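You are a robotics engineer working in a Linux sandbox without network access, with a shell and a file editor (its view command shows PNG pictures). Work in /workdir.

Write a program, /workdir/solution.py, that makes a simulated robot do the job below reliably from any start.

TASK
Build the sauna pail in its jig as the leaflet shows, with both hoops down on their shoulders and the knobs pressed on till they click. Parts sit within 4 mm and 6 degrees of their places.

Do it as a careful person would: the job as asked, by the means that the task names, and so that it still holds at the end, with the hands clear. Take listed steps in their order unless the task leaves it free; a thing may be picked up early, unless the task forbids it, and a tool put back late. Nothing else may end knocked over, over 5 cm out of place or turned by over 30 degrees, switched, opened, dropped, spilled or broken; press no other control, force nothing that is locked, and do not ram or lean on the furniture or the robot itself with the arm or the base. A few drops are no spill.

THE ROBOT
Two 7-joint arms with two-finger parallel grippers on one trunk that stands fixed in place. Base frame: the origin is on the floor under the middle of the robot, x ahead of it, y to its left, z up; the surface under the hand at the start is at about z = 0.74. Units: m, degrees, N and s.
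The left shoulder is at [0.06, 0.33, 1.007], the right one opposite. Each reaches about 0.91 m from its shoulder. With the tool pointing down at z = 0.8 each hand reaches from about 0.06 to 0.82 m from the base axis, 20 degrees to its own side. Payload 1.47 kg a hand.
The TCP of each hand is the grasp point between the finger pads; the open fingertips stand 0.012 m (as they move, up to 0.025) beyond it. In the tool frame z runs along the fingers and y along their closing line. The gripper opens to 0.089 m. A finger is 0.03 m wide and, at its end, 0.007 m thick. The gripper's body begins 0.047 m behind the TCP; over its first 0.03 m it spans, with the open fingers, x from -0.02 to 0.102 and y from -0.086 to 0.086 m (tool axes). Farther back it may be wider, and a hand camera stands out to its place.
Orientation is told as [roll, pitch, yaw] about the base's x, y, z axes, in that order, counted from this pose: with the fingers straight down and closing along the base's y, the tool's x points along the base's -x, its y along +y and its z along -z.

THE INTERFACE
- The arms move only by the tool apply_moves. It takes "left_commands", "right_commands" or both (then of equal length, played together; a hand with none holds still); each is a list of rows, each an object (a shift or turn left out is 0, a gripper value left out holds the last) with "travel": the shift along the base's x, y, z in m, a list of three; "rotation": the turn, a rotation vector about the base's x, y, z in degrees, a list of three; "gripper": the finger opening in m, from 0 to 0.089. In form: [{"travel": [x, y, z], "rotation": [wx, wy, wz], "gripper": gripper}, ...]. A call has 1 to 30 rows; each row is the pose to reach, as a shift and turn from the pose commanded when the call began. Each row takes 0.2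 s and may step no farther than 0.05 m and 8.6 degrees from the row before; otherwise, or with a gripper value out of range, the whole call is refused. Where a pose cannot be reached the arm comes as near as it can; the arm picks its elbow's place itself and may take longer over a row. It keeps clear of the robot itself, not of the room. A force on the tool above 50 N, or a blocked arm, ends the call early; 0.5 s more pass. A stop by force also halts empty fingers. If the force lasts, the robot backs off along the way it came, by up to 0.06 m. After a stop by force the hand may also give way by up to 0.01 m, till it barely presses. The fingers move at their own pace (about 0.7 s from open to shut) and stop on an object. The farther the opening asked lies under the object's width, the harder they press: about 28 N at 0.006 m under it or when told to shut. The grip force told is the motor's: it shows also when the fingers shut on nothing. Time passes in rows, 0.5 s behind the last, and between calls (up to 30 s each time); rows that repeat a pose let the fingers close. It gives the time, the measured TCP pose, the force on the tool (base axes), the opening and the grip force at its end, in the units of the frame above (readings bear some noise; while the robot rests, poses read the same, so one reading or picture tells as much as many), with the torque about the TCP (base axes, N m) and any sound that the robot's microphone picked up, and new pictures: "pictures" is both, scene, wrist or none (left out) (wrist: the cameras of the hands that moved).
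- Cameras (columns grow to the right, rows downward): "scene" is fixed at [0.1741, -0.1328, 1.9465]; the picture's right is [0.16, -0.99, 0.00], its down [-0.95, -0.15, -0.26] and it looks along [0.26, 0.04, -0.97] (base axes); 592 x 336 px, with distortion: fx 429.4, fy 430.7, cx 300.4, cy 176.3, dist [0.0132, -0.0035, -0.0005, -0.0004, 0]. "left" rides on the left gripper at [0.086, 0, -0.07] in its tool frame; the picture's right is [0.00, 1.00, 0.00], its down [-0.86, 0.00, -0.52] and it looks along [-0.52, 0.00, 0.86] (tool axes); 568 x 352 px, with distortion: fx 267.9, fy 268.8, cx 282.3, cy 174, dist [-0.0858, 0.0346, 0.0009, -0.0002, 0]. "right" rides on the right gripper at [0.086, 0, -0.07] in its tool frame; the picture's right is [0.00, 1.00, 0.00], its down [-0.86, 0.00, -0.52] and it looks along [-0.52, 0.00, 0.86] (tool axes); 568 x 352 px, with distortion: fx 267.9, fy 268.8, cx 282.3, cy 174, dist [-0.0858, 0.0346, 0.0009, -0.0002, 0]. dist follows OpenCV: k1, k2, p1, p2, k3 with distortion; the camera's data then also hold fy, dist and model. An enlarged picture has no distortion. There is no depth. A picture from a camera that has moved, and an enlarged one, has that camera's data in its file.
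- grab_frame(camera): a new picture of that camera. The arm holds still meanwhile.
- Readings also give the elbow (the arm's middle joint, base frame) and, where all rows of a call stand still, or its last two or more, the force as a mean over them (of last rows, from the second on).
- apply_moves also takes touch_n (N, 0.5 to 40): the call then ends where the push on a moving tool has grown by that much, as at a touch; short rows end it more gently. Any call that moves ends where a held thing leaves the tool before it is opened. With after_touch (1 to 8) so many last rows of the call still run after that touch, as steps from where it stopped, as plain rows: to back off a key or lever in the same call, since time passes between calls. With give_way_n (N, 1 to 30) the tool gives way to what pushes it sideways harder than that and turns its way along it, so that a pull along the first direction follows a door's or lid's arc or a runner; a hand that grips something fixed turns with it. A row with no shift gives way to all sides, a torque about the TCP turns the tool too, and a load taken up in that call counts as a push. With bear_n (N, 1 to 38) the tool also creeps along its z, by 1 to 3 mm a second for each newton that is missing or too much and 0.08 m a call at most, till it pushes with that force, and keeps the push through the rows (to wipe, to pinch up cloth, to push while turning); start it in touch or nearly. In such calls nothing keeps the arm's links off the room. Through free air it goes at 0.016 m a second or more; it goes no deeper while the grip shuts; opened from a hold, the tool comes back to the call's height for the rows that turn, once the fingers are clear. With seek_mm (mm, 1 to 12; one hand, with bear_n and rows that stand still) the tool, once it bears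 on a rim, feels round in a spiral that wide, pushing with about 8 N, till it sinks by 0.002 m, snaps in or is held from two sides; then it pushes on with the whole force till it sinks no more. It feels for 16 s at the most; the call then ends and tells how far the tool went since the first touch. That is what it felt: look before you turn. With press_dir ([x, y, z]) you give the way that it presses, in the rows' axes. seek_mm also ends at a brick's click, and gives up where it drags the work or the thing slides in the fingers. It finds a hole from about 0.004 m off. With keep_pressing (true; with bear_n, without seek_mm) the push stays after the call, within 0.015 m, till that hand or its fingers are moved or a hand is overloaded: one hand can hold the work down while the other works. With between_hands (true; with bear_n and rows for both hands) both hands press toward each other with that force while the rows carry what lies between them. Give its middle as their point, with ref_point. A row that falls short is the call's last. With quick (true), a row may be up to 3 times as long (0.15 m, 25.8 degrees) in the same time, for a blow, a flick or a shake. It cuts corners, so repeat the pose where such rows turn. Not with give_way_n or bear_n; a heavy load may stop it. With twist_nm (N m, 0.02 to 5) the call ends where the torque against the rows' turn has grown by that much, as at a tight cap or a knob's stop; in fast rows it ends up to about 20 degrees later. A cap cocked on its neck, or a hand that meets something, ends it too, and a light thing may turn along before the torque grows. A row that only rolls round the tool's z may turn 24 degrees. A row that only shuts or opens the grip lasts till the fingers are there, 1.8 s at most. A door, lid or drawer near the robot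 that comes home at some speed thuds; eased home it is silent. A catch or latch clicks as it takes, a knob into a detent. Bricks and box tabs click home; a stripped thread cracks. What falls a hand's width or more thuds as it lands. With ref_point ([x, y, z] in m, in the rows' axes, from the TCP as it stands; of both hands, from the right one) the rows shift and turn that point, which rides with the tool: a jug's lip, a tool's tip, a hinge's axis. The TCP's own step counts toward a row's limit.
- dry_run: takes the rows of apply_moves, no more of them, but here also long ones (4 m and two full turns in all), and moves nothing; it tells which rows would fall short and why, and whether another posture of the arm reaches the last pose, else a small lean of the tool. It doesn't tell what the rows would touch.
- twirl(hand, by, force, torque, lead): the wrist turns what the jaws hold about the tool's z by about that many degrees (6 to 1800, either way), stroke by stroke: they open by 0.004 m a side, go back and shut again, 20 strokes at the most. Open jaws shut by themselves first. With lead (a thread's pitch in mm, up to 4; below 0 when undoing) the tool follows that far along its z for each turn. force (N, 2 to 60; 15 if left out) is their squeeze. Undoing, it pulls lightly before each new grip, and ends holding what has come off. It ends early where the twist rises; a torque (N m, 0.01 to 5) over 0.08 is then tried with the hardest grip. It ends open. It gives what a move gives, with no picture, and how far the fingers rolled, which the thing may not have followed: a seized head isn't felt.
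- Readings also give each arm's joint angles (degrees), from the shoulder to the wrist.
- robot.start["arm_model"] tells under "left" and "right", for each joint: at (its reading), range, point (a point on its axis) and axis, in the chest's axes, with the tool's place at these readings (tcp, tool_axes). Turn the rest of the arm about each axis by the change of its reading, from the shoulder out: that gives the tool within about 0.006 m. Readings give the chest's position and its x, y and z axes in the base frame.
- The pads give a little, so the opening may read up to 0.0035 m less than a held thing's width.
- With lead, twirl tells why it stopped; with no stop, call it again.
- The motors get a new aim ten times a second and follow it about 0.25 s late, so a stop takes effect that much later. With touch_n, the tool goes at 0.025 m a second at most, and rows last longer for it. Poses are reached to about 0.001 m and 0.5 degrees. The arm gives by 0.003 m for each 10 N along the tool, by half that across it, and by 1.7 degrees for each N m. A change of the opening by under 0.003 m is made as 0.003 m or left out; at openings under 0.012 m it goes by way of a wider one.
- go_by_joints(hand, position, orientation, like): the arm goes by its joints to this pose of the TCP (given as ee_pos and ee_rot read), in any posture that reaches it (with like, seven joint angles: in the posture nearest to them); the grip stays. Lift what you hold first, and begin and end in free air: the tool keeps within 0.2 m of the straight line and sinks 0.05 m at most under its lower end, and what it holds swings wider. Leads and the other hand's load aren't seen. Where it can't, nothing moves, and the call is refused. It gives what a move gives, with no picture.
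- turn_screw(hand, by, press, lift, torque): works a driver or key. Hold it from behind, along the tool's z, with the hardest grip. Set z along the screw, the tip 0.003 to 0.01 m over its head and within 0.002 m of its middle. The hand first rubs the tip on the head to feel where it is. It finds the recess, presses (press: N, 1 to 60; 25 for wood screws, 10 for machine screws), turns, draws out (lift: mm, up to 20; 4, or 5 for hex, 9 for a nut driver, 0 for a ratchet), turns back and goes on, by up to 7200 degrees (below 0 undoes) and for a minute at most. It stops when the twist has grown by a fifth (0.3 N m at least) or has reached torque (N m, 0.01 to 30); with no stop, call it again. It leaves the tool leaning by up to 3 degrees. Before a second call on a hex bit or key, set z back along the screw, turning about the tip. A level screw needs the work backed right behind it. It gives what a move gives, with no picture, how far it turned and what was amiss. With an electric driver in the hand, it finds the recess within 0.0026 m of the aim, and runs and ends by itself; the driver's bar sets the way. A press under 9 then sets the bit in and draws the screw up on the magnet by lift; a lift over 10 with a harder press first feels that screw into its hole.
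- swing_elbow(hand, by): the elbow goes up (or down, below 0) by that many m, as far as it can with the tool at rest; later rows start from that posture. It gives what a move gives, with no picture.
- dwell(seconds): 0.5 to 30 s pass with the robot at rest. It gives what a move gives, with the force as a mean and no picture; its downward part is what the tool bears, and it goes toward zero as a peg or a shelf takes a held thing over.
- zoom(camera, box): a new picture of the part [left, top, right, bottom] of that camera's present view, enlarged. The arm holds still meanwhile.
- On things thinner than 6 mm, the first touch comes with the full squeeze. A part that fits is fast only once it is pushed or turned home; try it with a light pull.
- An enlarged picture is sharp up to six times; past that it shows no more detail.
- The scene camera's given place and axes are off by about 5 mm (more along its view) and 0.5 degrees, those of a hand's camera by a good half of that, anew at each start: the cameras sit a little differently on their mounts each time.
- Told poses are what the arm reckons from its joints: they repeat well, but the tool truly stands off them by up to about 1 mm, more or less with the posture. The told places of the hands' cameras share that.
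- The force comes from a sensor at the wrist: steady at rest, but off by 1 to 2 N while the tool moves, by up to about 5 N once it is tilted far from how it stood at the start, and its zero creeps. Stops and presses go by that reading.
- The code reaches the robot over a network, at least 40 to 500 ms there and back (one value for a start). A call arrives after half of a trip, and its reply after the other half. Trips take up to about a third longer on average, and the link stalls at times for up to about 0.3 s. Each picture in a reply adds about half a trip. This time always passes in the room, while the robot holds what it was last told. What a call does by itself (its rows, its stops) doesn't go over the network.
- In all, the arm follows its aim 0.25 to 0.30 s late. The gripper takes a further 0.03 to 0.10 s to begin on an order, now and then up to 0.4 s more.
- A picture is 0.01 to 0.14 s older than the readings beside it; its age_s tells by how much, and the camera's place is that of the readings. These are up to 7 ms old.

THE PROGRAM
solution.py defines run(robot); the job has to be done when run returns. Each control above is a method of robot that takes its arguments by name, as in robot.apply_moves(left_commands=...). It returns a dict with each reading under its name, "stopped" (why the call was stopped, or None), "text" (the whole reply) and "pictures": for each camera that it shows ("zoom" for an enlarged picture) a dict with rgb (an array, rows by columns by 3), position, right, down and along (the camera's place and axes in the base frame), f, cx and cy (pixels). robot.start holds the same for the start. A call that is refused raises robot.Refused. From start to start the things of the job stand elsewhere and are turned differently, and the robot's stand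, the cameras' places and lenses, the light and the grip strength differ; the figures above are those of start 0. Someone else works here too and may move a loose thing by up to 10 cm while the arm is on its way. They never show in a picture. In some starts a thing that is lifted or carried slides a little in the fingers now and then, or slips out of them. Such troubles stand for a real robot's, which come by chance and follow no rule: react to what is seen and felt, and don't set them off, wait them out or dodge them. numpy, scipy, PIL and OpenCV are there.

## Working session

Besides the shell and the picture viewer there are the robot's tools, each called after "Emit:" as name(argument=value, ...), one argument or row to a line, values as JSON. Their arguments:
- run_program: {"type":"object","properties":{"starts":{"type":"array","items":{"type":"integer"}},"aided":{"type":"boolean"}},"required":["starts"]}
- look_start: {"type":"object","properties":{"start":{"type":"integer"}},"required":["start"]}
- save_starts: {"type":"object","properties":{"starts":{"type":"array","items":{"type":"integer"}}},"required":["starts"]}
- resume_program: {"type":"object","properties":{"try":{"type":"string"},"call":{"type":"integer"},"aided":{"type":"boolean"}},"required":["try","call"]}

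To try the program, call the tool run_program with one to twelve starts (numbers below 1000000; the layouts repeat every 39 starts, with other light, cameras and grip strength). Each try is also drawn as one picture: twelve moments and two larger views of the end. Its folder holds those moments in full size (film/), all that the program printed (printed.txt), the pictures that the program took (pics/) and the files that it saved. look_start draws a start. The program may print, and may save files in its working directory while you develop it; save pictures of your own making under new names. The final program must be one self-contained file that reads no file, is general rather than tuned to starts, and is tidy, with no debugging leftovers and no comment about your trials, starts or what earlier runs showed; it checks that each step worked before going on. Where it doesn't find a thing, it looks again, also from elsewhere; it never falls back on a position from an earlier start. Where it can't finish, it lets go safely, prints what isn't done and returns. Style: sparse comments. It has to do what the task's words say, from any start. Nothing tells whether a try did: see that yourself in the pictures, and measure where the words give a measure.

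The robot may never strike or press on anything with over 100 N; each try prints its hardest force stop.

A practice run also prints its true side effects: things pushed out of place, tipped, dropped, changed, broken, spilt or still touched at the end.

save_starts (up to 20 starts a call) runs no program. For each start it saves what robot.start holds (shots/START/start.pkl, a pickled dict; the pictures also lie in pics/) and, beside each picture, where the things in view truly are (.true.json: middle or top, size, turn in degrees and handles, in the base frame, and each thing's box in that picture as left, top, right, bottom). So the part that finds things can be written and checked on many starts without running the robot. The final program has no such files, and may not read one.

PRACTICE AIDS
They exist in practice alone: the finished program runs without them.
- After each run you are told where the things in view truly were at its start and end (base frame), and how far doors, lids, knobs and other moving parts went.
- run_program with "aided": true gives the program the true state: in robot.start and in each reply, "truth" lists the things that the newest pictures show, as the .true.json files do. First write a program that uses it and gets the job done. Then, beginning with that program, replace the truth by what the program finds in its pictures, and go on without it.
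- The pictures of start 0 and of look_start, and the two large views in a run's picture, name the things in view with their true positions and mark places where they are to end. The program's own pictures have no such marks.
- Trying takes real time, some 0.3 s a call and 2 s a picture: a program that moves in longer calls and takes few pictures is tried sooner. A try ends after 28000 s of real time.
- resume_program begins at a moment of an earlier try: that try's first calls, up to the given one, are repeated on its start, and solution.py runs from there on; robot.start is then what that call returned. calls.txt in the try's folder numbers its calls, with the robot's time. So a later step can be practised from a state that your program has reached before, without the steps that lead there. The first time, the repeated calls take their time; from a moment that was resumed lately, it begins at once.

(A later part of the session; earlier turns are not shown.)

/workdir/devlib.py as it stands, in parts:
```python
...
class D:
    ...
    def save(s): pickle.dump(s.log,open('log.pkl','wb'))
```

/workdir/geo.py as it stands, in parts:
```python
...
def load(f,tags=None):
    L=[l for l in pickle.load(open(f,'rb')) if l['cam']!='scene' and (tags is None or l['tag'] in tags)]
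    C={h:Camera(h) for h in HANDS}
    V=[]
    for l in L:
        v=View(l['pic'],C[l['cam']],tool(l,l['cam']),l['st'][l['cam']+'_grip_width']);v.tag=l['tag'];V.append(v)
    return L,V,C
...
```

View /workdir/runs/057_start389/film.png

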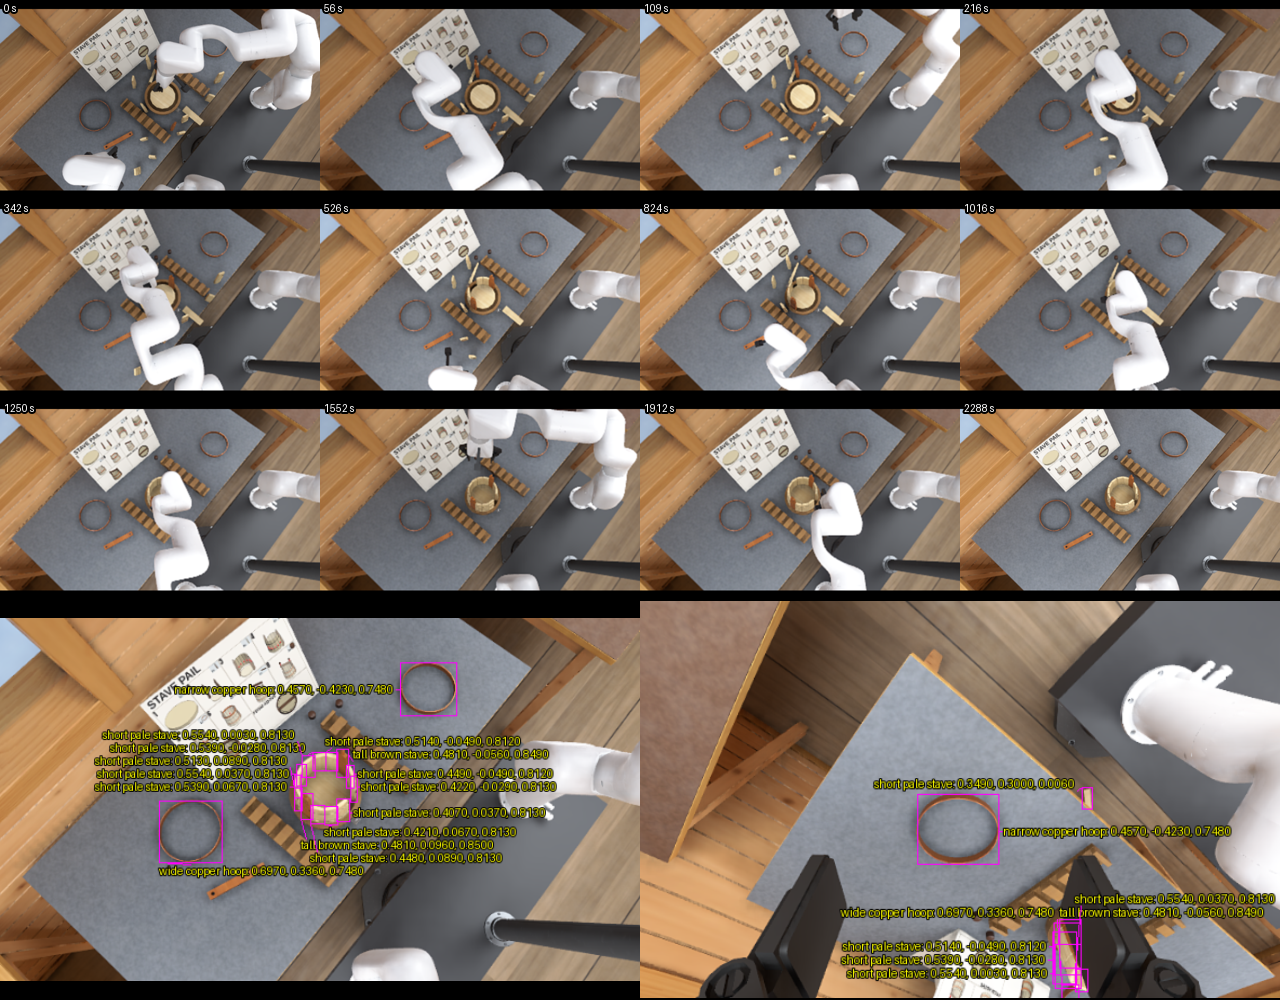

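```bash
cd /workdir && python - <<'E'
import glob,json,re,os,numpy as np
r='runs/057_start389/'
calls={int(l.split()[0]):l.split()[1:] for l in open(r+'calls.txt')}
fs=sorted(glob.glob(r+'pics/*.json'),key=lambda f:int(re.match(r'\d+',os.path.basename(f)).group()))
print(json.load(open(fs[5])).keys())
for f in fs:
    n=int(re.match(r'\d+',os.path.basename(f)).group())
    if 280<n<520:
        c=json.load(open(f)); print(os.path.basename(f),np.round(c['position'],3),np.round(c['along'],2))
print([(k,v[0]) for k,v in calls.items() if k%20==0 and 260<k<520])
E
cat src/i_hand.py
```

```text
dict_keys(['position', 'right', 'down', 'along', 'f', 'cx', 'cy', 'fy', 'dist', 'model', 'age_s'])
285_left.json [ 0.589 -0.008  0.996] [-0.31  0.42 -0.85]
290_right.json [ 0.276 -0.318  1.103] [ 0.19  0.4  -0.9 ]
293_right.json [ 0.275 -0.317  0.993] [ 0.19  0.4  -0.9 ]
307_zoom.json [0.618 0.012 1.099] [-0.25 -0.36 -0.9 ]
319_right.json [0.581 0.037 1.002] [-0.25 -0.36 -0.9 ]
324_left.json [0.392 0.344 1.095] [-0.39  0.34 -0.86]
328_left.json [0.391 0.344 0.987] [-0.39  0.34 -0.86]
341_zoom.json [0.598 0.114 1.091] [ 0.14 -0.5  -0.85]
353_left.json [0.527 0.121 0.996] [ 0.13 -0.5  -0.86]
357_left.json [0.394 0.352 1.088] [-0.49 -0.33 -0.8 ]
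360_left.json [0.393 0.352 0.979] [-0.49 -0.32 -0.81]
373_left.json [0.203 0.033 1.12 ] [ 0.5   0.23 -0.83]
376_left.json [0.248 0.4   1.12 ] [ 0.47 -0.   -0.88]
379_left.json [0.302 0.634 1.12 ] [ 0.36 -0.52 -0.77]
382_left.json [0.598 0.553 1.14 ] [-0.25 -0.44 -0.86]
386_left.json [0.452 0.308 1.18 ] [ 0.06  0.02 -1.  ]
389_left.json [0.659 0.226 1.14 ] [-0.4  -0.15 -0.9 ]
392_left.json [ 0.559 -0.006  1.14 ] [ 0.1   0.4  -0.91]
395_left.json [ 0.436 -0.052  1.12 ] [-0.03  0.58 -0.81]
400_right.json [0.203 0.005 1.12 ] [ 0.5  -0.23 -0.84]
403_right.json [ 0.251 -0.352  1.121] [ 0.47 -0.02 -0.88]
407_right.json [ 0.302 -0.595  1.119] [ 0.36  0.52 -0.78]
410_right.json [ 0.597 -0.515  1.139] [-0.25  0.44 -0.86]
413_right.json [ 0.453 -0.269  1.179] [ 0.06 -0.03 -1.  ]
416_right.json [ 0.659 -0.186  1.14 ] [-0.4   0.14 -0.9 ]
419_right.json [0.56  0.045 1.139] [ 0.1  -0.4  -0.91]
422_right.json [0.435 0.092 1.12 ] [-0.03 -0.58 -0.81]
426_right.json [ 0.188 -0.167  1.119] [ 0.53  0.15 -0.83]
429_right.json [ 0.257 -0.504  1.119] [ 0.43  0.32 -0.85]
432_right.json [ 0.507 -0.65   1.119] [-0.05  0.63 -0.78]
435_right.json [ 0.701 -0.392  1.139] [-0.47  0.17 -0.86]
438_right.json [ 0.451 -0.291  1.179] [ 0.06  0.02 -1.  ]
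441_right.json [ 0.66  -0.056  1.139] [-0.4  -0.15 -0.9 ]
444_right.json [ 0.456 -0.022  1.139] [ 0.33 -0.25 -0.91]
447_right.json [0.257 0.037 1.119] [ 0.35 -0.47 -0.81]
452_left.json [0.188 0.205 1.12 ] [ 0.53 -0.15 -0.83]
455_left.json [0.257 0.543 1.12 ] [ 0.43 -0.32 -0.85]
458_left.json [0.507 0.689 1.12 ] [-0.05 -0.63 -0.77]
461_left.json [0.701 0.43  1.14 ] [-0.47 -0.17 -0.86]
464_left.json [0.452 0.329 1.18 ] [ 0.06 -0.02 -1.  ]
467_left.json [0.66  0.097 1.139] [-0.41  0.14 -0.9 ]
470_left.json [0.456 0.061 1.14 ] [ 0.33  0.24 -0.91]
474_left.json [0.257 0.002 1.12 ] [ 0.35  0.46 -0.81]
477_left.json [0.442 0.336 1.096] [-0.26 -0.45 -0.86]
480_left.json [0.442 0.336 0.986] [-0.27 -0.45 -0.85]
494_zoom.json [0.588 0.038 1.092] [-0.08 -0.51 -0.86]
505_left.json [0.565 0.09  0.997] [-0.09 -0.51 -0.86]
510_left.json [0.638 0.109 1.065] [-0.75  0.19 -0.63]
513_left.json [0.637 0.109 0.949] [-0.75  0.2  -0.63]
[(280, '512.2'), (300, '548.2'), (320, '580.7'), (340, '612.5'), (360, '648.0'), (380, '703.2'), (400, '736.6'), (420, '775.0'), (440, '832.2'), (460, '870.2'), (480, '905.0'), (500, '935.0')]


# ---------------------------------------------------------------- handling parts

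class Handler(Looker):
    """Picks parts up, measures how they sit in the fingers, and puts them down."""

    def enter(self, visit, lane):
        """Goes to the upper end of a lane; one that can't be got to is shunned from then on."""
        try:
            self.travel(visit.hand, lane[0][-1], lane[1])
        except Mishap:
            if not self.held or self.holding():
                self.scene.blocked.append(visit.tool)
            raise

    def holding(self):
        return self.held and self.origin.grasp.holds(self.rig.opening(self.origin.hand))

    def approach(self, visit):
        """Brings the open hand to just short of a visit's pose, with a look on the way and one there."""
        _, back, top, _ = visit.empty[0]
        self.enter(visit, visit.empty)
        views = [self.glance(visit.hand)]
        self.rig.go(visit.hand, top, back, grip=max(visit.grasp.opening + 0.02, 0.035))
        return views + [self.glance(visit.hand)]

    def leave(self, visit):
        self.rig.go(visit.hand, *visit.empty[0][2:])

    def close_on(self, visit, *way):
        """Moves the fingers in round a part and shuts them."""
        rig, hand, tool = self.rig, visit.hand, way[-1]
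        rig.arrive(hand, rig.arm[hand].eased(way[0] @ STAND_OFF), grip=visit.opening)
        rig.move(hand, *way, step=0.005, touch_n=5)
        if gap(rig.tool(hand), tool)[0] < 0.004:
            rig.arrive(hand, tool)
            rig.grip(hand, 0)
        print('  grip', rig.opening(hand), rig.force(hand), np.round(gap(rig.tool(hand), tool), 4))  # DEV
        if not visit.grasp.holds(rig.opening(hand)):
            self.scene.blocked.append(tool)
            self.withdraw(hand, visit.opening)
            raise Mishap('the fingers missed a part')

    def withdraw(self, hand, opening):
        self.rig.grip(hand, max(opening, 0.013))
        self.rig.move(hand, self.rig.arm[hand].eased(self.rig.tool(hand) @ STAND_OFF), step=0.01)

    def aim(self, thing, visit):
        """Goes up to a loose part and gives the tool pose on it, or None if the plan doesn't stand a close look."""
        views, planned = self.approach(visit), thing.T
        self.scene.recheck(thing, views)
        tool = thing.T @ inv(planned) @ visit.tool
        print('  pick', round(thing.quality, 2), round(thing.cover, 2), np.round(gap(tool, visit.tool), 4))  # DEV
        self.note('pick', views[-1].stage(self.scene.things))  # DEV
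        distance, angle = gap(tool, visit.tool)
        if thing.quality > 0.15 and thing.cover > 0.2 and distance < 0.005 and angle < 8:
            return tool
        self.leave(visit)
        if thing.quality < 0.2 or thing.cover < 0.2:
            raise Mishap(f'a {NAMES[thing.kind]} is not where it seemed to be')

    def pick(self, thing, visit):
        """Takes the part as planned, and tells whether it did."""
        rig, scene, hand, tool = self.rig, self.scene, visit.hand, self.aim(thing, visit)
        if tool is None:
            return False
        self.close_on(visit, shifted(tool, max(0, scene.table - lowest(tool, gripper(visit.grasp.width))) * UP))
        scene.loose.remove(thing)
        self.held, self.origin = Thing(thing.kind, inv(visit.grasp.T)), visit
        rig.go(hand, rig.arm[hand].eased(shifted(tool, 0.03 * UP)), step=0.006)
        rig.go(hand, *visit.loaded[0][2:])
        self.fault(hand)  # DEV
        return True

    def tool_for(self, T):
        """The tool pose that puts the held part at T, leaning where that is too high to reach."""
        return self.rig.arm[self.origin.hand].eased(T @ inv(self.held.T), T[:3, 3])

    def part_pose(self, hand):
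        return self.rig.tool(hand) @ self.held.T

    def carry(self, visit, height):
        """Brings the held part to this height over its spot."""
        top, over = visit.loaded[0][2], self.tool_for(shifted(visit.spot, height * UP))
        self.enter(visit, visit.loaded)
        self.rig.go(visit.hand, *([top, over] if top[2, 3] > over[2, 3] + 0.01 else [over]))

    def inspect(self, hand, *points):
        """Measures how the part sits in the fingers, where it may have slid or turned; gives the view."""
        rig, held = self.rig, self.held
        rig.rest()
        view = rig.picture(hand, np.concatenate([put(self.part_pose(hand), held.solid.corners), *points]))
        pads = view.tool @ pose(0.016 * UP)
        down = pads[:3, :3] @ unit(-pads[2, :3] * [1, 0, 1])

        def fitted(swing, slide):
            part = Thing(held.kind, shifted(pads @ pose(R=ry(swing)) @ inv(pads) @ view.tool @ held.T, slide * down))
            view.stage(self.scene.things + [part])
            part.quality = refine([part], [view], (2, 0.5, 2, 1, 3, 1), (3, 2, 1, 0.6), pads, most=200)
            return part.quality - 0.003 * abs(swing) - 0.03 * bool(slide), part

        T0 = held.T  # DEV
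        for _ in range(3):
            guesses = [fitted(swing, slide) for slide in (0, 0.005, 0.01) for swing in (0, 8, -8)]
            if max(worth for worth, _ in guesses) < 0.36:
                guesses += [fitted(swing, slide) for slide in (0, 0.007) for swing in (15, -15, 22, -22)]
            part = max(guesses, key=lambda guess: guess[0])[1]
            if part.quality < 0.21:
                self.note('badly', view)  # DEV
                rig.move(hand, rig.arm[hand].eased(shifted(rig.tool(hand), 0.1 * UP)), step=0.01)     # it may hang low
                raise Mishap(f'the {NAMES[held.kind]} does not sit in the fingers as it should')
            swung, held.T = gap(view.tool @ held.T, part.T)[1], inv(view.tool) @ part.T
            if swung < 2.5:
                break
        view.stage(self.scene.things + [part])
        d = inv(pads) @ part.T @ inv(view.tool @ T0) @ pads  # DEV
        print('  held', round(part.quality, 2), [g[1] for g in guesses].index(part), (d[:3, 3] / MM).round(1), rotvec(d[:3, :3]).round(1))  # DEV
        self.note('held', view)  # DEV
        return view

    def sight(self, view, targets, goal):
        """The goal, moved by as much as the things round it seem shifted from here."""
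        copies = [Thing(thing.kind, thing.T) for thing in targets]
        view.stage([thing for thing in view.staged if thing not in targets] + copies)
        quality = refine(copies, [view], (1.5, 1.5, 0, 0, 0, 0.1), (2, 1, 0.6), goal, most=max(60, 600 // len(copies)))
        print('  target', round(quality, 2), ((inv(goal) @ copies[0].T @ inv(targets[0].T) @ goal)[:3, 3] / MM).round(1))  # DEV
        self.note('target', view)  # DEV
        return copies[0].T @ inv(targets[0].T) @ goal if quality > 0.15 else goal

    def lower(self, hand, T, touch=4, step=0.0015):
        """Moves the held part to T, or till it touches; tells how far above T it ends."""
        self.rig.move(hand, self.tool_for(T), step=step, touch_n=touch)
        if not self.holding():
            raise Mishap(f'the {NAMES[self.held.kind]} slipped out')
        print('  lower', bool(self.rig.now['stopped']), ((inv(T) @ self.part_pose(hand))[:3, 3] / MM).round(1))  # DEV
        return self.part_pose(hand)[2, 3] - T[2, 3]

    def release(self, visit, T):
        thing, self.held = Thing(self.held.kind, T), None
        self.withdraw(visit.hand, visit.grasp.width + 0.008)
        return thing

    def set_down(self, visit):
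        """Leaves the held part on whatever is at the spot. A stave only stays up if it is set down plumb."""
        self.carry(visit, 0.035)
        if self.held.kind in STAVES and tilt(visit.spot) < 3:
            self.inspect(visit.hand)
            self.rig.arrive(visit.hand, self.tool_for(shifted(visit.spot, 0.032 * UP)))
        self.lower(visit.hand, shifted(visit.spot, -0.006 * UP), touch=2.5)
        return self.release(visit, visit.rest)

    def let_go(self):
        """After a mishap: puts back what is still held, and takes the hands up."""
        rig = self.rig
        if self.holding():
            hand = self.origin.hand
            try:
                self.set_down(self.origin)
            except Mishap:
                if self.holding():
                    drop = lowest(self.part_pose(hand), self.held.solid) - self.scene.table + 0.005
                    rig.move(hand, shifted(rig.tool(hand), -drop * UP), step=0.005, touch_n=3)
                    self.release(self.origin, None)
        self.held = None
        for hand in HANDS:
            self.rise(hand)

    def move_on(self, things, goals, shun=None, dearest=np.inf):
        """Takes one of these parts and gives the visit at a goal; None if it didn't get so far, False if it can't."""
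        self.mark()  # DEV
        choice = Planner(self.rig.arm, self.scene, shun).choose(things, goals)
        if not choice or choice[0] > dearest:
            return False
        _, stops, thing, pick, place = choice
        print(thing.kind, 'stops', stops, pick.hand, thing.middle.round(3), 'tilt', round(tilt(thing.T)), 'tool', round(180 - tilt(pick.tool)), round(180 - tilt(place.tool)), 'w', round(pick.grasp.width / MM), round(pick.cost, 1), round(place.cost, 1), round(choice[0], 1), 'to', place.spot[:3, 3].round(3))  # DEV
        if self.pick(thing, pick):
            if not stops:
                return place
            self.scene.loose.append(self.set_down(place))
            self.scene.loose[-1].quality = 0.4
            self.leave(place)

    def drag(self, things):
        """Slides one of these parts, under the fingertips, out of a tight spot; tells whether there was a way."""
        rig, planner = self.rig, Planner(self.rig.arm, self.scene)
        for thing in things:
            plan = planner.drag(thing)
            if plan:
                visit, tools = plan
                print('drag', thing.kind, visit.hand, (tools[-1] - tools[0])[:2, 3].round(3))  # DEV
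                hand, tool = visit.hand, self.aim(thing, visit)
                if tool is not None:
                    rig.grip(hand, 0)
                    rig.move(hand, shifted(tool, 0.005 * UP), shifted(tool, -0.008 * UP), step=0.004, touch_n=3)
                    start = rig.tool(hand)
                    rig.move(hand, *[shifted(start, (T - tools[0])[:3, 3]) for T in tools[1:]],
                             step=0.004, bear_n=5, press_dir=[0, 0, -1])
                    thing.T = shifted(thing.T, (rig.tool(hand) - start)[:3, 3] * [1, 1, 0])
                    rig.move(hand, rig.arm[hand].eased(shifted(rig.tool(hand), 0.06 * UP)), step=0.01)
                    rig.grip(hand, 0.06)
                    self.scene.follow(thing, [rig.picture(hand)])
                return True
        return False

    def make_room(self, things, goals):
        """Frees one of these parts, or moves a part that is in its way; tells whether something could be done."""
        if self.drag(things):
            return True
        for thing in things:
            others = Planner(self.rig.arm, self.scene).in_the_way(thing, goals)
            print('in the way of', thing.kind, [(t.kind, t.middle.round(2).tolist()) for t in others])  # DEV
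            if others and (self.move_on(others, [], thing) is None or self.drag(others)):
                return True
        return False

    def rescue(self):
        """Sees to a fallen stave that the growing pail would shut in; tells whether it did."""
        scene = self.scene
        fallen = [thing for thing in scene.loose if thing.kind in STAVES and tilt(thing.T) > 20]
        ring = [Thing('short' if k % 7 else 'tall', scene.slot(k)) for k in range(14)]
        later = Planner(self.rig.arm, scene.variant(fallen + [t for t in scene.loose if t.kind not in STAVES], ring))
        for thing in fallen:
            if thing.later_cost is None:
                choice = later.choose([thing], [])
                thing.later_cost = choice[3].cost if choice else np.inf
        awkward, lost = ([thing for thing in fallen if thing.later_cost >= cost] for cost in (2, np.inf))
        if awkward and self.move_on(awkward, [], dearest=20) is None:
            return True
        return bool(lost) and (self.move_on(lost, []) is None or self.make_room(lost, []))

    def fetch(self, kind, goals):
        """Gets a part of this kind into a hand that can fit it, and gives that hand's visit at a goal.

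        What lies across the jig goes first.
        """
        scene = self.scene
        for _ in range(30):
            things, aims = [thing for thing in scene.loose if thing.kind == kind], goals
            across = scene.across_jig()
            if not things:
                raise Mishap(f'no {NAMES[kind]} is in sight')
            if across:
                things, aims = across, goals if len(across) == 1 and across[0] in things else []
            elif self.rescue():
                continue
            place = self.move_on(things, aims)
            if place:
                return place
            if place is False and not self.make_room(things, aims):
                break
        raise Mishap(f'no way was found to bring a {NAMES[kind]} to the jig')
```

```bash
cd /workdir && sed -n 338,372p runs/057_start389/calls.txt | tr '\n' ';'; echo; sed -n 1,80p src/h_look.py; cat src/f_rig.py; python - <<'E'
from PIL import Image
r='runs/057_start389/pics/'
out=Image.new('RGB',(1136,704))
for i,f in enumerate(['357_left','360_left','376_left','382_left']):
    out.paste(Image.open(r+f+'.png').convert('RGB').rotate(180),(i%2*568,i//2*352))
out.save('/tmp/s.png')
E
```

```text
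338 611.1 s go_by_joints;339 612.3 s dwell;340 612.5 s grab_frame;341 617.5 s go_by_joints;342 618.7 s dwell;343 618.9 s grab_frame;344 623.8 s go_by_joints;345 624.9 s dwell;346 625.1 s grab_frame;347 628.5 s go_by_joints;348 629.6 s dwell;349 629.8 s grab_frame;350 631.5 s go_by_joints;351 632.7 s dwell;352 632.8 s grab_frame;353 634.3 s apply_moves;354 637.8 s go_by_joints;355 642.3 s go_by_joints;356 643.5 s dwell;357 643.7 s grab_frame;358 646.6 s go_by_joints;359 647.8 s dwell;360 648.0 s grab_frame;361 653.7 s go_by_joints;362 654.9 s dwell;363 655.1 s grab_frame;364 657.7 s go_by_joints;365 658.8 s dwell;366 659.1 s grab_frame;367 665.0 s go_by_joints;368 666.1 s dwell;369 666.3 s grab_frame;370 671.2 s go_by_joints;371 672.4 s dwell;372 672.6 s grab_frame;


# ---------------------------------------------------------------- getting about and looking round

# Eye and target of the left camera, from the jig; the right one takes their mirror images.
SURVEY = (((-0.30, 0.10, 0.38), (-0.05, 0.12)), ((-0.26, 0.45, 0.38), (-0.03, 0.38)), ((-0.08, 0.66, 0.38), (0, 0.36)),
          ((0.18, 0.48, 0.40), (0, 0.33)), ((-0.03, 0.30, 0.44), (0, 0.30)), ((0.19, 0.14, 0.40), (0, 0.14)),
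          ((0.02, 0.00, 0.40), (0.12, 0.15)), ((-0.14, -0.06, 0.38), (-0.06, 0.20)))
SIDE = {'left': 1, 'right': -1}


class Looker:
    """Moves the arms through the free air above the table and keeps the scene up to date."""

    def __init__(self, robot):
        self.rig, self.scene = Rig(robot), Scene()
        self.parked, self.views = set(), []
        self.held = self.origin = None

    def rise(self, hand):
        """Takes the hand from wherever it is up to the free air."""
        rig = self.rig
        tool = rig.tool(hand)
        drop = tool[2, 3] - put(tool, self.outline(hand))[:, 2].min()
        if tool[2, 3] - drop < CEILING - 0.01:
            lane = Planner(rig.arm, self.scene).lane(hand, [tool], rig.joints(hand), self.outline(hand))
            rig.move(hand, *(lane[0][1:] if lane else [pose([*tool[:2, 3], CEILING + drop], tool[:3, :3])]))

    def outline(self, hand):
        """The corners of the gripper and of what it holds, in the tool's frame."""
        corners = gripper(self.rig.opening(hand)).corners
        return np.r_[corners, put(self.held.T, self.held.solid.corners)] if self.held else corners

    def travel(self, hand, T, q, detours=3):
        for other in HANDS:
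            if other != hand and other not in self.parked:
                self.park(other)
        self.rise(hand)
        self.swing(hand, T, q, detours)

    def swing(self, hand, T, q, detours=3):
        """By the joints to a pose in the free air, by way of higher ones where the hand would dip."""
        rig, arm = self.rig, self.rig.arm[hand]
        self.parked.discard(hand)
        postures = np.linspace(rig.joints(hand), q, 21)
        path = arm.forward(postures)[0]
        dips = CEILING - (path[:, 2, :3] @ self.outline(hand).T).min(1) - path[:, 2, 3]
        i = 3 + dips[3:-3].argmax()
        if dips[i] <= 0.035 or not detours:
            clock, stopped, i = rig.now['clock'], rig.swing(hand, T, q), 10
            if not stopped:
                return
            if rig.now['clock'] > clock or not detours:
                raise Mishap(stopped)
        lane = Planner(rig.arm, self.scene).lane(hand, [path[i]], postures[i], self.outline(hand))
        if lane:
            self.swing(hand, lane[0][-1], lane[1], detours - 1)
        self.swing(hand, T, q, detours - 1 if lane else 0)

    def park(self, hand):
        T = pose([0.25, 0.6 * SIDE[hand], 1.15], rz(-40 * SIDE[hand]) @ DOWN)
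        self.rise(hand)
        self.swing(hand, T, self.rig.arm[hand].postures(T)[0][0])
        self.parked.add(hand)

    def look(self, hand, eye, target):
        """Brings the hand's camera near the eye point, aimed at the target; tells whether it got there."""
        arm = self.rig.arm[hand]
        inward = unit((arm.point[0] - eye) * [1, 1, 0])
        ways = itertools.product((0, 0.04, 0.08, 0.12, 0.16, -0.04, -0.08, -0.12),
                                 (0, 20, -20, 45, -45, 80, -80, 120, -120, 180))
        tools = np.array([aimed(eye + pull * inward, target, roll)
                          for pull, roll in sorted(ways, key=lambda way: 1500 * abs(way[0]) + abs(way[1]))])
        for T, q, ok in zip(tools, *arm.postures(tools)):
            corners = put(T, gripper(0.089).corners)
            apart = flat_distance(corners, arm.point[0]).min()
            if ok and arm.slack(q) > 10 and corners[:, 2].min() > CEILING - 0.009 and apart > 0.14:
                try:
                    self.travel(hand, T, q)
                except Mishap:


# ---------------------------------------------------------------- robot

class Rig:
    """The robot's controls, in terms of 4x4 tool poses."""

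    def __init__(self, robot):
        self.robot, self.now, self.clicks = robot, robot.start, 0
        self.arm = {hand: Arm(robot.start, hand) for hand in HANDS}
        self.cameras = {name: Camera(name) for name in HANDS}

    def tool(self, hand):
        R = Rotation.from_euler('xyz', self.now[hand + '_ee_rot'], degrees=True).as_matrix()
        return pose(self.now[hand + '_ee_pos'], R @ DOWN)

    def joints(self, hand):
        return np.array(self.now[hand + '_joint angles'])

    def opening(self, hand):
        return self.now[hand + '_grip_width']

    def force(self, hand):
        return np.array(self.now.get(hand + '_mean force') or self.now[hand + '_ft_force'])

    def call(self, control, **arguments):
        reply = control(**arguments)
        self.clicks += any(sound in str(reply.get('heard')) for sound in ('snap', 'click'))
        return reply

    def act(self, control, **arguments):
        """Tells why the call was stopped or refused, if it was."""
        try:
            self.now = self.call(control, **arguments)
        except self.robot.Refused as refusal:
            return str(refusal)
        return self.now['stopped']

    def rest(self):
        self.act(self.robot.dwell, seconds=0.5)

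    def play(self, hand, poses, grip=None, **options):
        """One call of rows through these poses; tells why it stopped early, if it did."""
        start = self.tool(hand)
        rows = [{'travel': (T[:3, 3] - start[:3, 3]).tolist(), 'rotation': rotvec(T[:3, :3] @ start[:3, :3].T).tolist()}
                for T in poses]
        if grip is not None:
            rows[0]['gripper'] = float(np.clip(grip, 0, 0.089))
        return self.act(self.robot.apply_moves, **{hand + '_commands': rows}, **options)

    def move(self, hand, *corners, step=0.03, **options):
        """Straight from corner to corner, with a pause at each so that none is cut."""
        poses, last = [], self.tool(hand)
        for T in corners:
            if gap(last, T)[0] > 0.002 or T is corners[-1]:
                poses += polyline([last, T], step, 7.0)[1:] + [T] * (T is not corners[-1] and step > 0.01)
                last = T
        for first in range(0, len(poses), 30):
            stopped = self.play(hand, poses[first:first + 30], **options)
            if stopped:
                return stopped

    def go(self, hand, *corners, **options):
        stopped = self.move(hand, *corners, **options)
        if stopped or gap(self.tool(hand), corners[-1])[0] > 0.006:
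            raise Mishap(stopped or 'the arm fell short')

    def arrive(self, hand, T, **options):
        """Goes to a pose and corrects what is left over."""
        self.go(hand, T, T.copy(), **options)
        distance, angle = gap(self.tool(hand), T)
        if distance > 0.5 * MM or angle > 0.35:
            self.go(hand, T, T.copy())

    def press(self, hand, T, force):
        """Pushes down toward T till it clicks or bears this force, and eases off. Tells whether it clicked.

        The arm gives sideways under load, so each small step also steers back to the plumb line.
        """
        clicks, idle = self.clicks, self.force(hand)[2]

        def step(rise):
            return self.play(hand, [pose([*T[:2, 3], self.tool(hand)[2, 3] + rise], T[:3, :3])] * 2)

        self.move(hand, T, step=0.001, touch_n=4)
        for _ in range(30):
            print('   ', ((self.tool(hand) - T)[:3, 3] / MM).round(1), self.force(hand), self.opening(hand), self.now.get('heard'))  # DEV
            enough = self.clicks > clicks or self.force(hand)[2] - idle > force or self.tool(hand)[2, 3] < T[2, 3]
            if enough or step(-0.0025):
                break
        for _ in range(15):
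            if self.force(hand)[2] - idle > 2.5:
                step(0.006)
        return self.clicks > clicks

    def grip(self, hand, opening):
        self.play(hand, [self.tool(hand)], grip=opening)

    def swing(self, hand, T, q):
        angles = Rotation.from_matrix(T[:3, :3] @ DOWN).as_euler('xyz', degrees=True)
        return self.act(self.robot.go_by_joints, hand=hand, position=T[:3, 3].tolist(), orientation=angles.tolist(),
                        like=np.asarray(q).tolist())

    def view(self, name, picture):
        return View(picture, self.cameras[name], self.tool(name), self.opening(name))

    def picture(self, name, points=None, most=6.0):
        """A new view; with points, enlarged to what they span."""
        camera = self.cameras[name]
        if points is not None:
            uv = camera.raw_pixels(self.tool(name), points)
            low, high = np.maximum(uv.min(0) - 8, 0), np.minimum(uv.max(0) + 8, camera.size)
            half = camera.size / 2 * max(((high - low) / camera.size).max(), 1 / most)
            if half[0] < 0.42 * camera.size[0]:
                middle = np.clip((low + high) / 2, half, camera.size - half)
                part = np.r_[middle - half, middle + half].round().astype(int).tolist()
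                return self.view(name, self.call(self.robot.zoom, camera=name, box=part)['pictures']['zoom'])
        return self.view(name, self.call(self.robot.grab_frame, camera=name)['pictures'][name])


def polyline(corners, step, degrees):
    poses = [corners[0]]
    for A, B in zip(corners, corners[1:]):
        distance, angle = gap(A, B)
        n = int(np.ceil(max(distance / step, angle / degrees, 1e-6)))
        poses += [blend(A, B, (i + 1) / n) for i in range(n)]
    return poses


def aimed(eye, target, roll):
    """The tool pose that puts its camera at the eye, looking at the target."""
    along = unit(np.asarray(target) - eye)
    right = unit(np.cross(UP, along + [1e-4, 0, 0]))
    right = unit(right - along * (right @ along))
    return pose(eye, np.array([right, np.cross(along, right), along]).T @ rz(roll)) @ inv(MOUNT)
```

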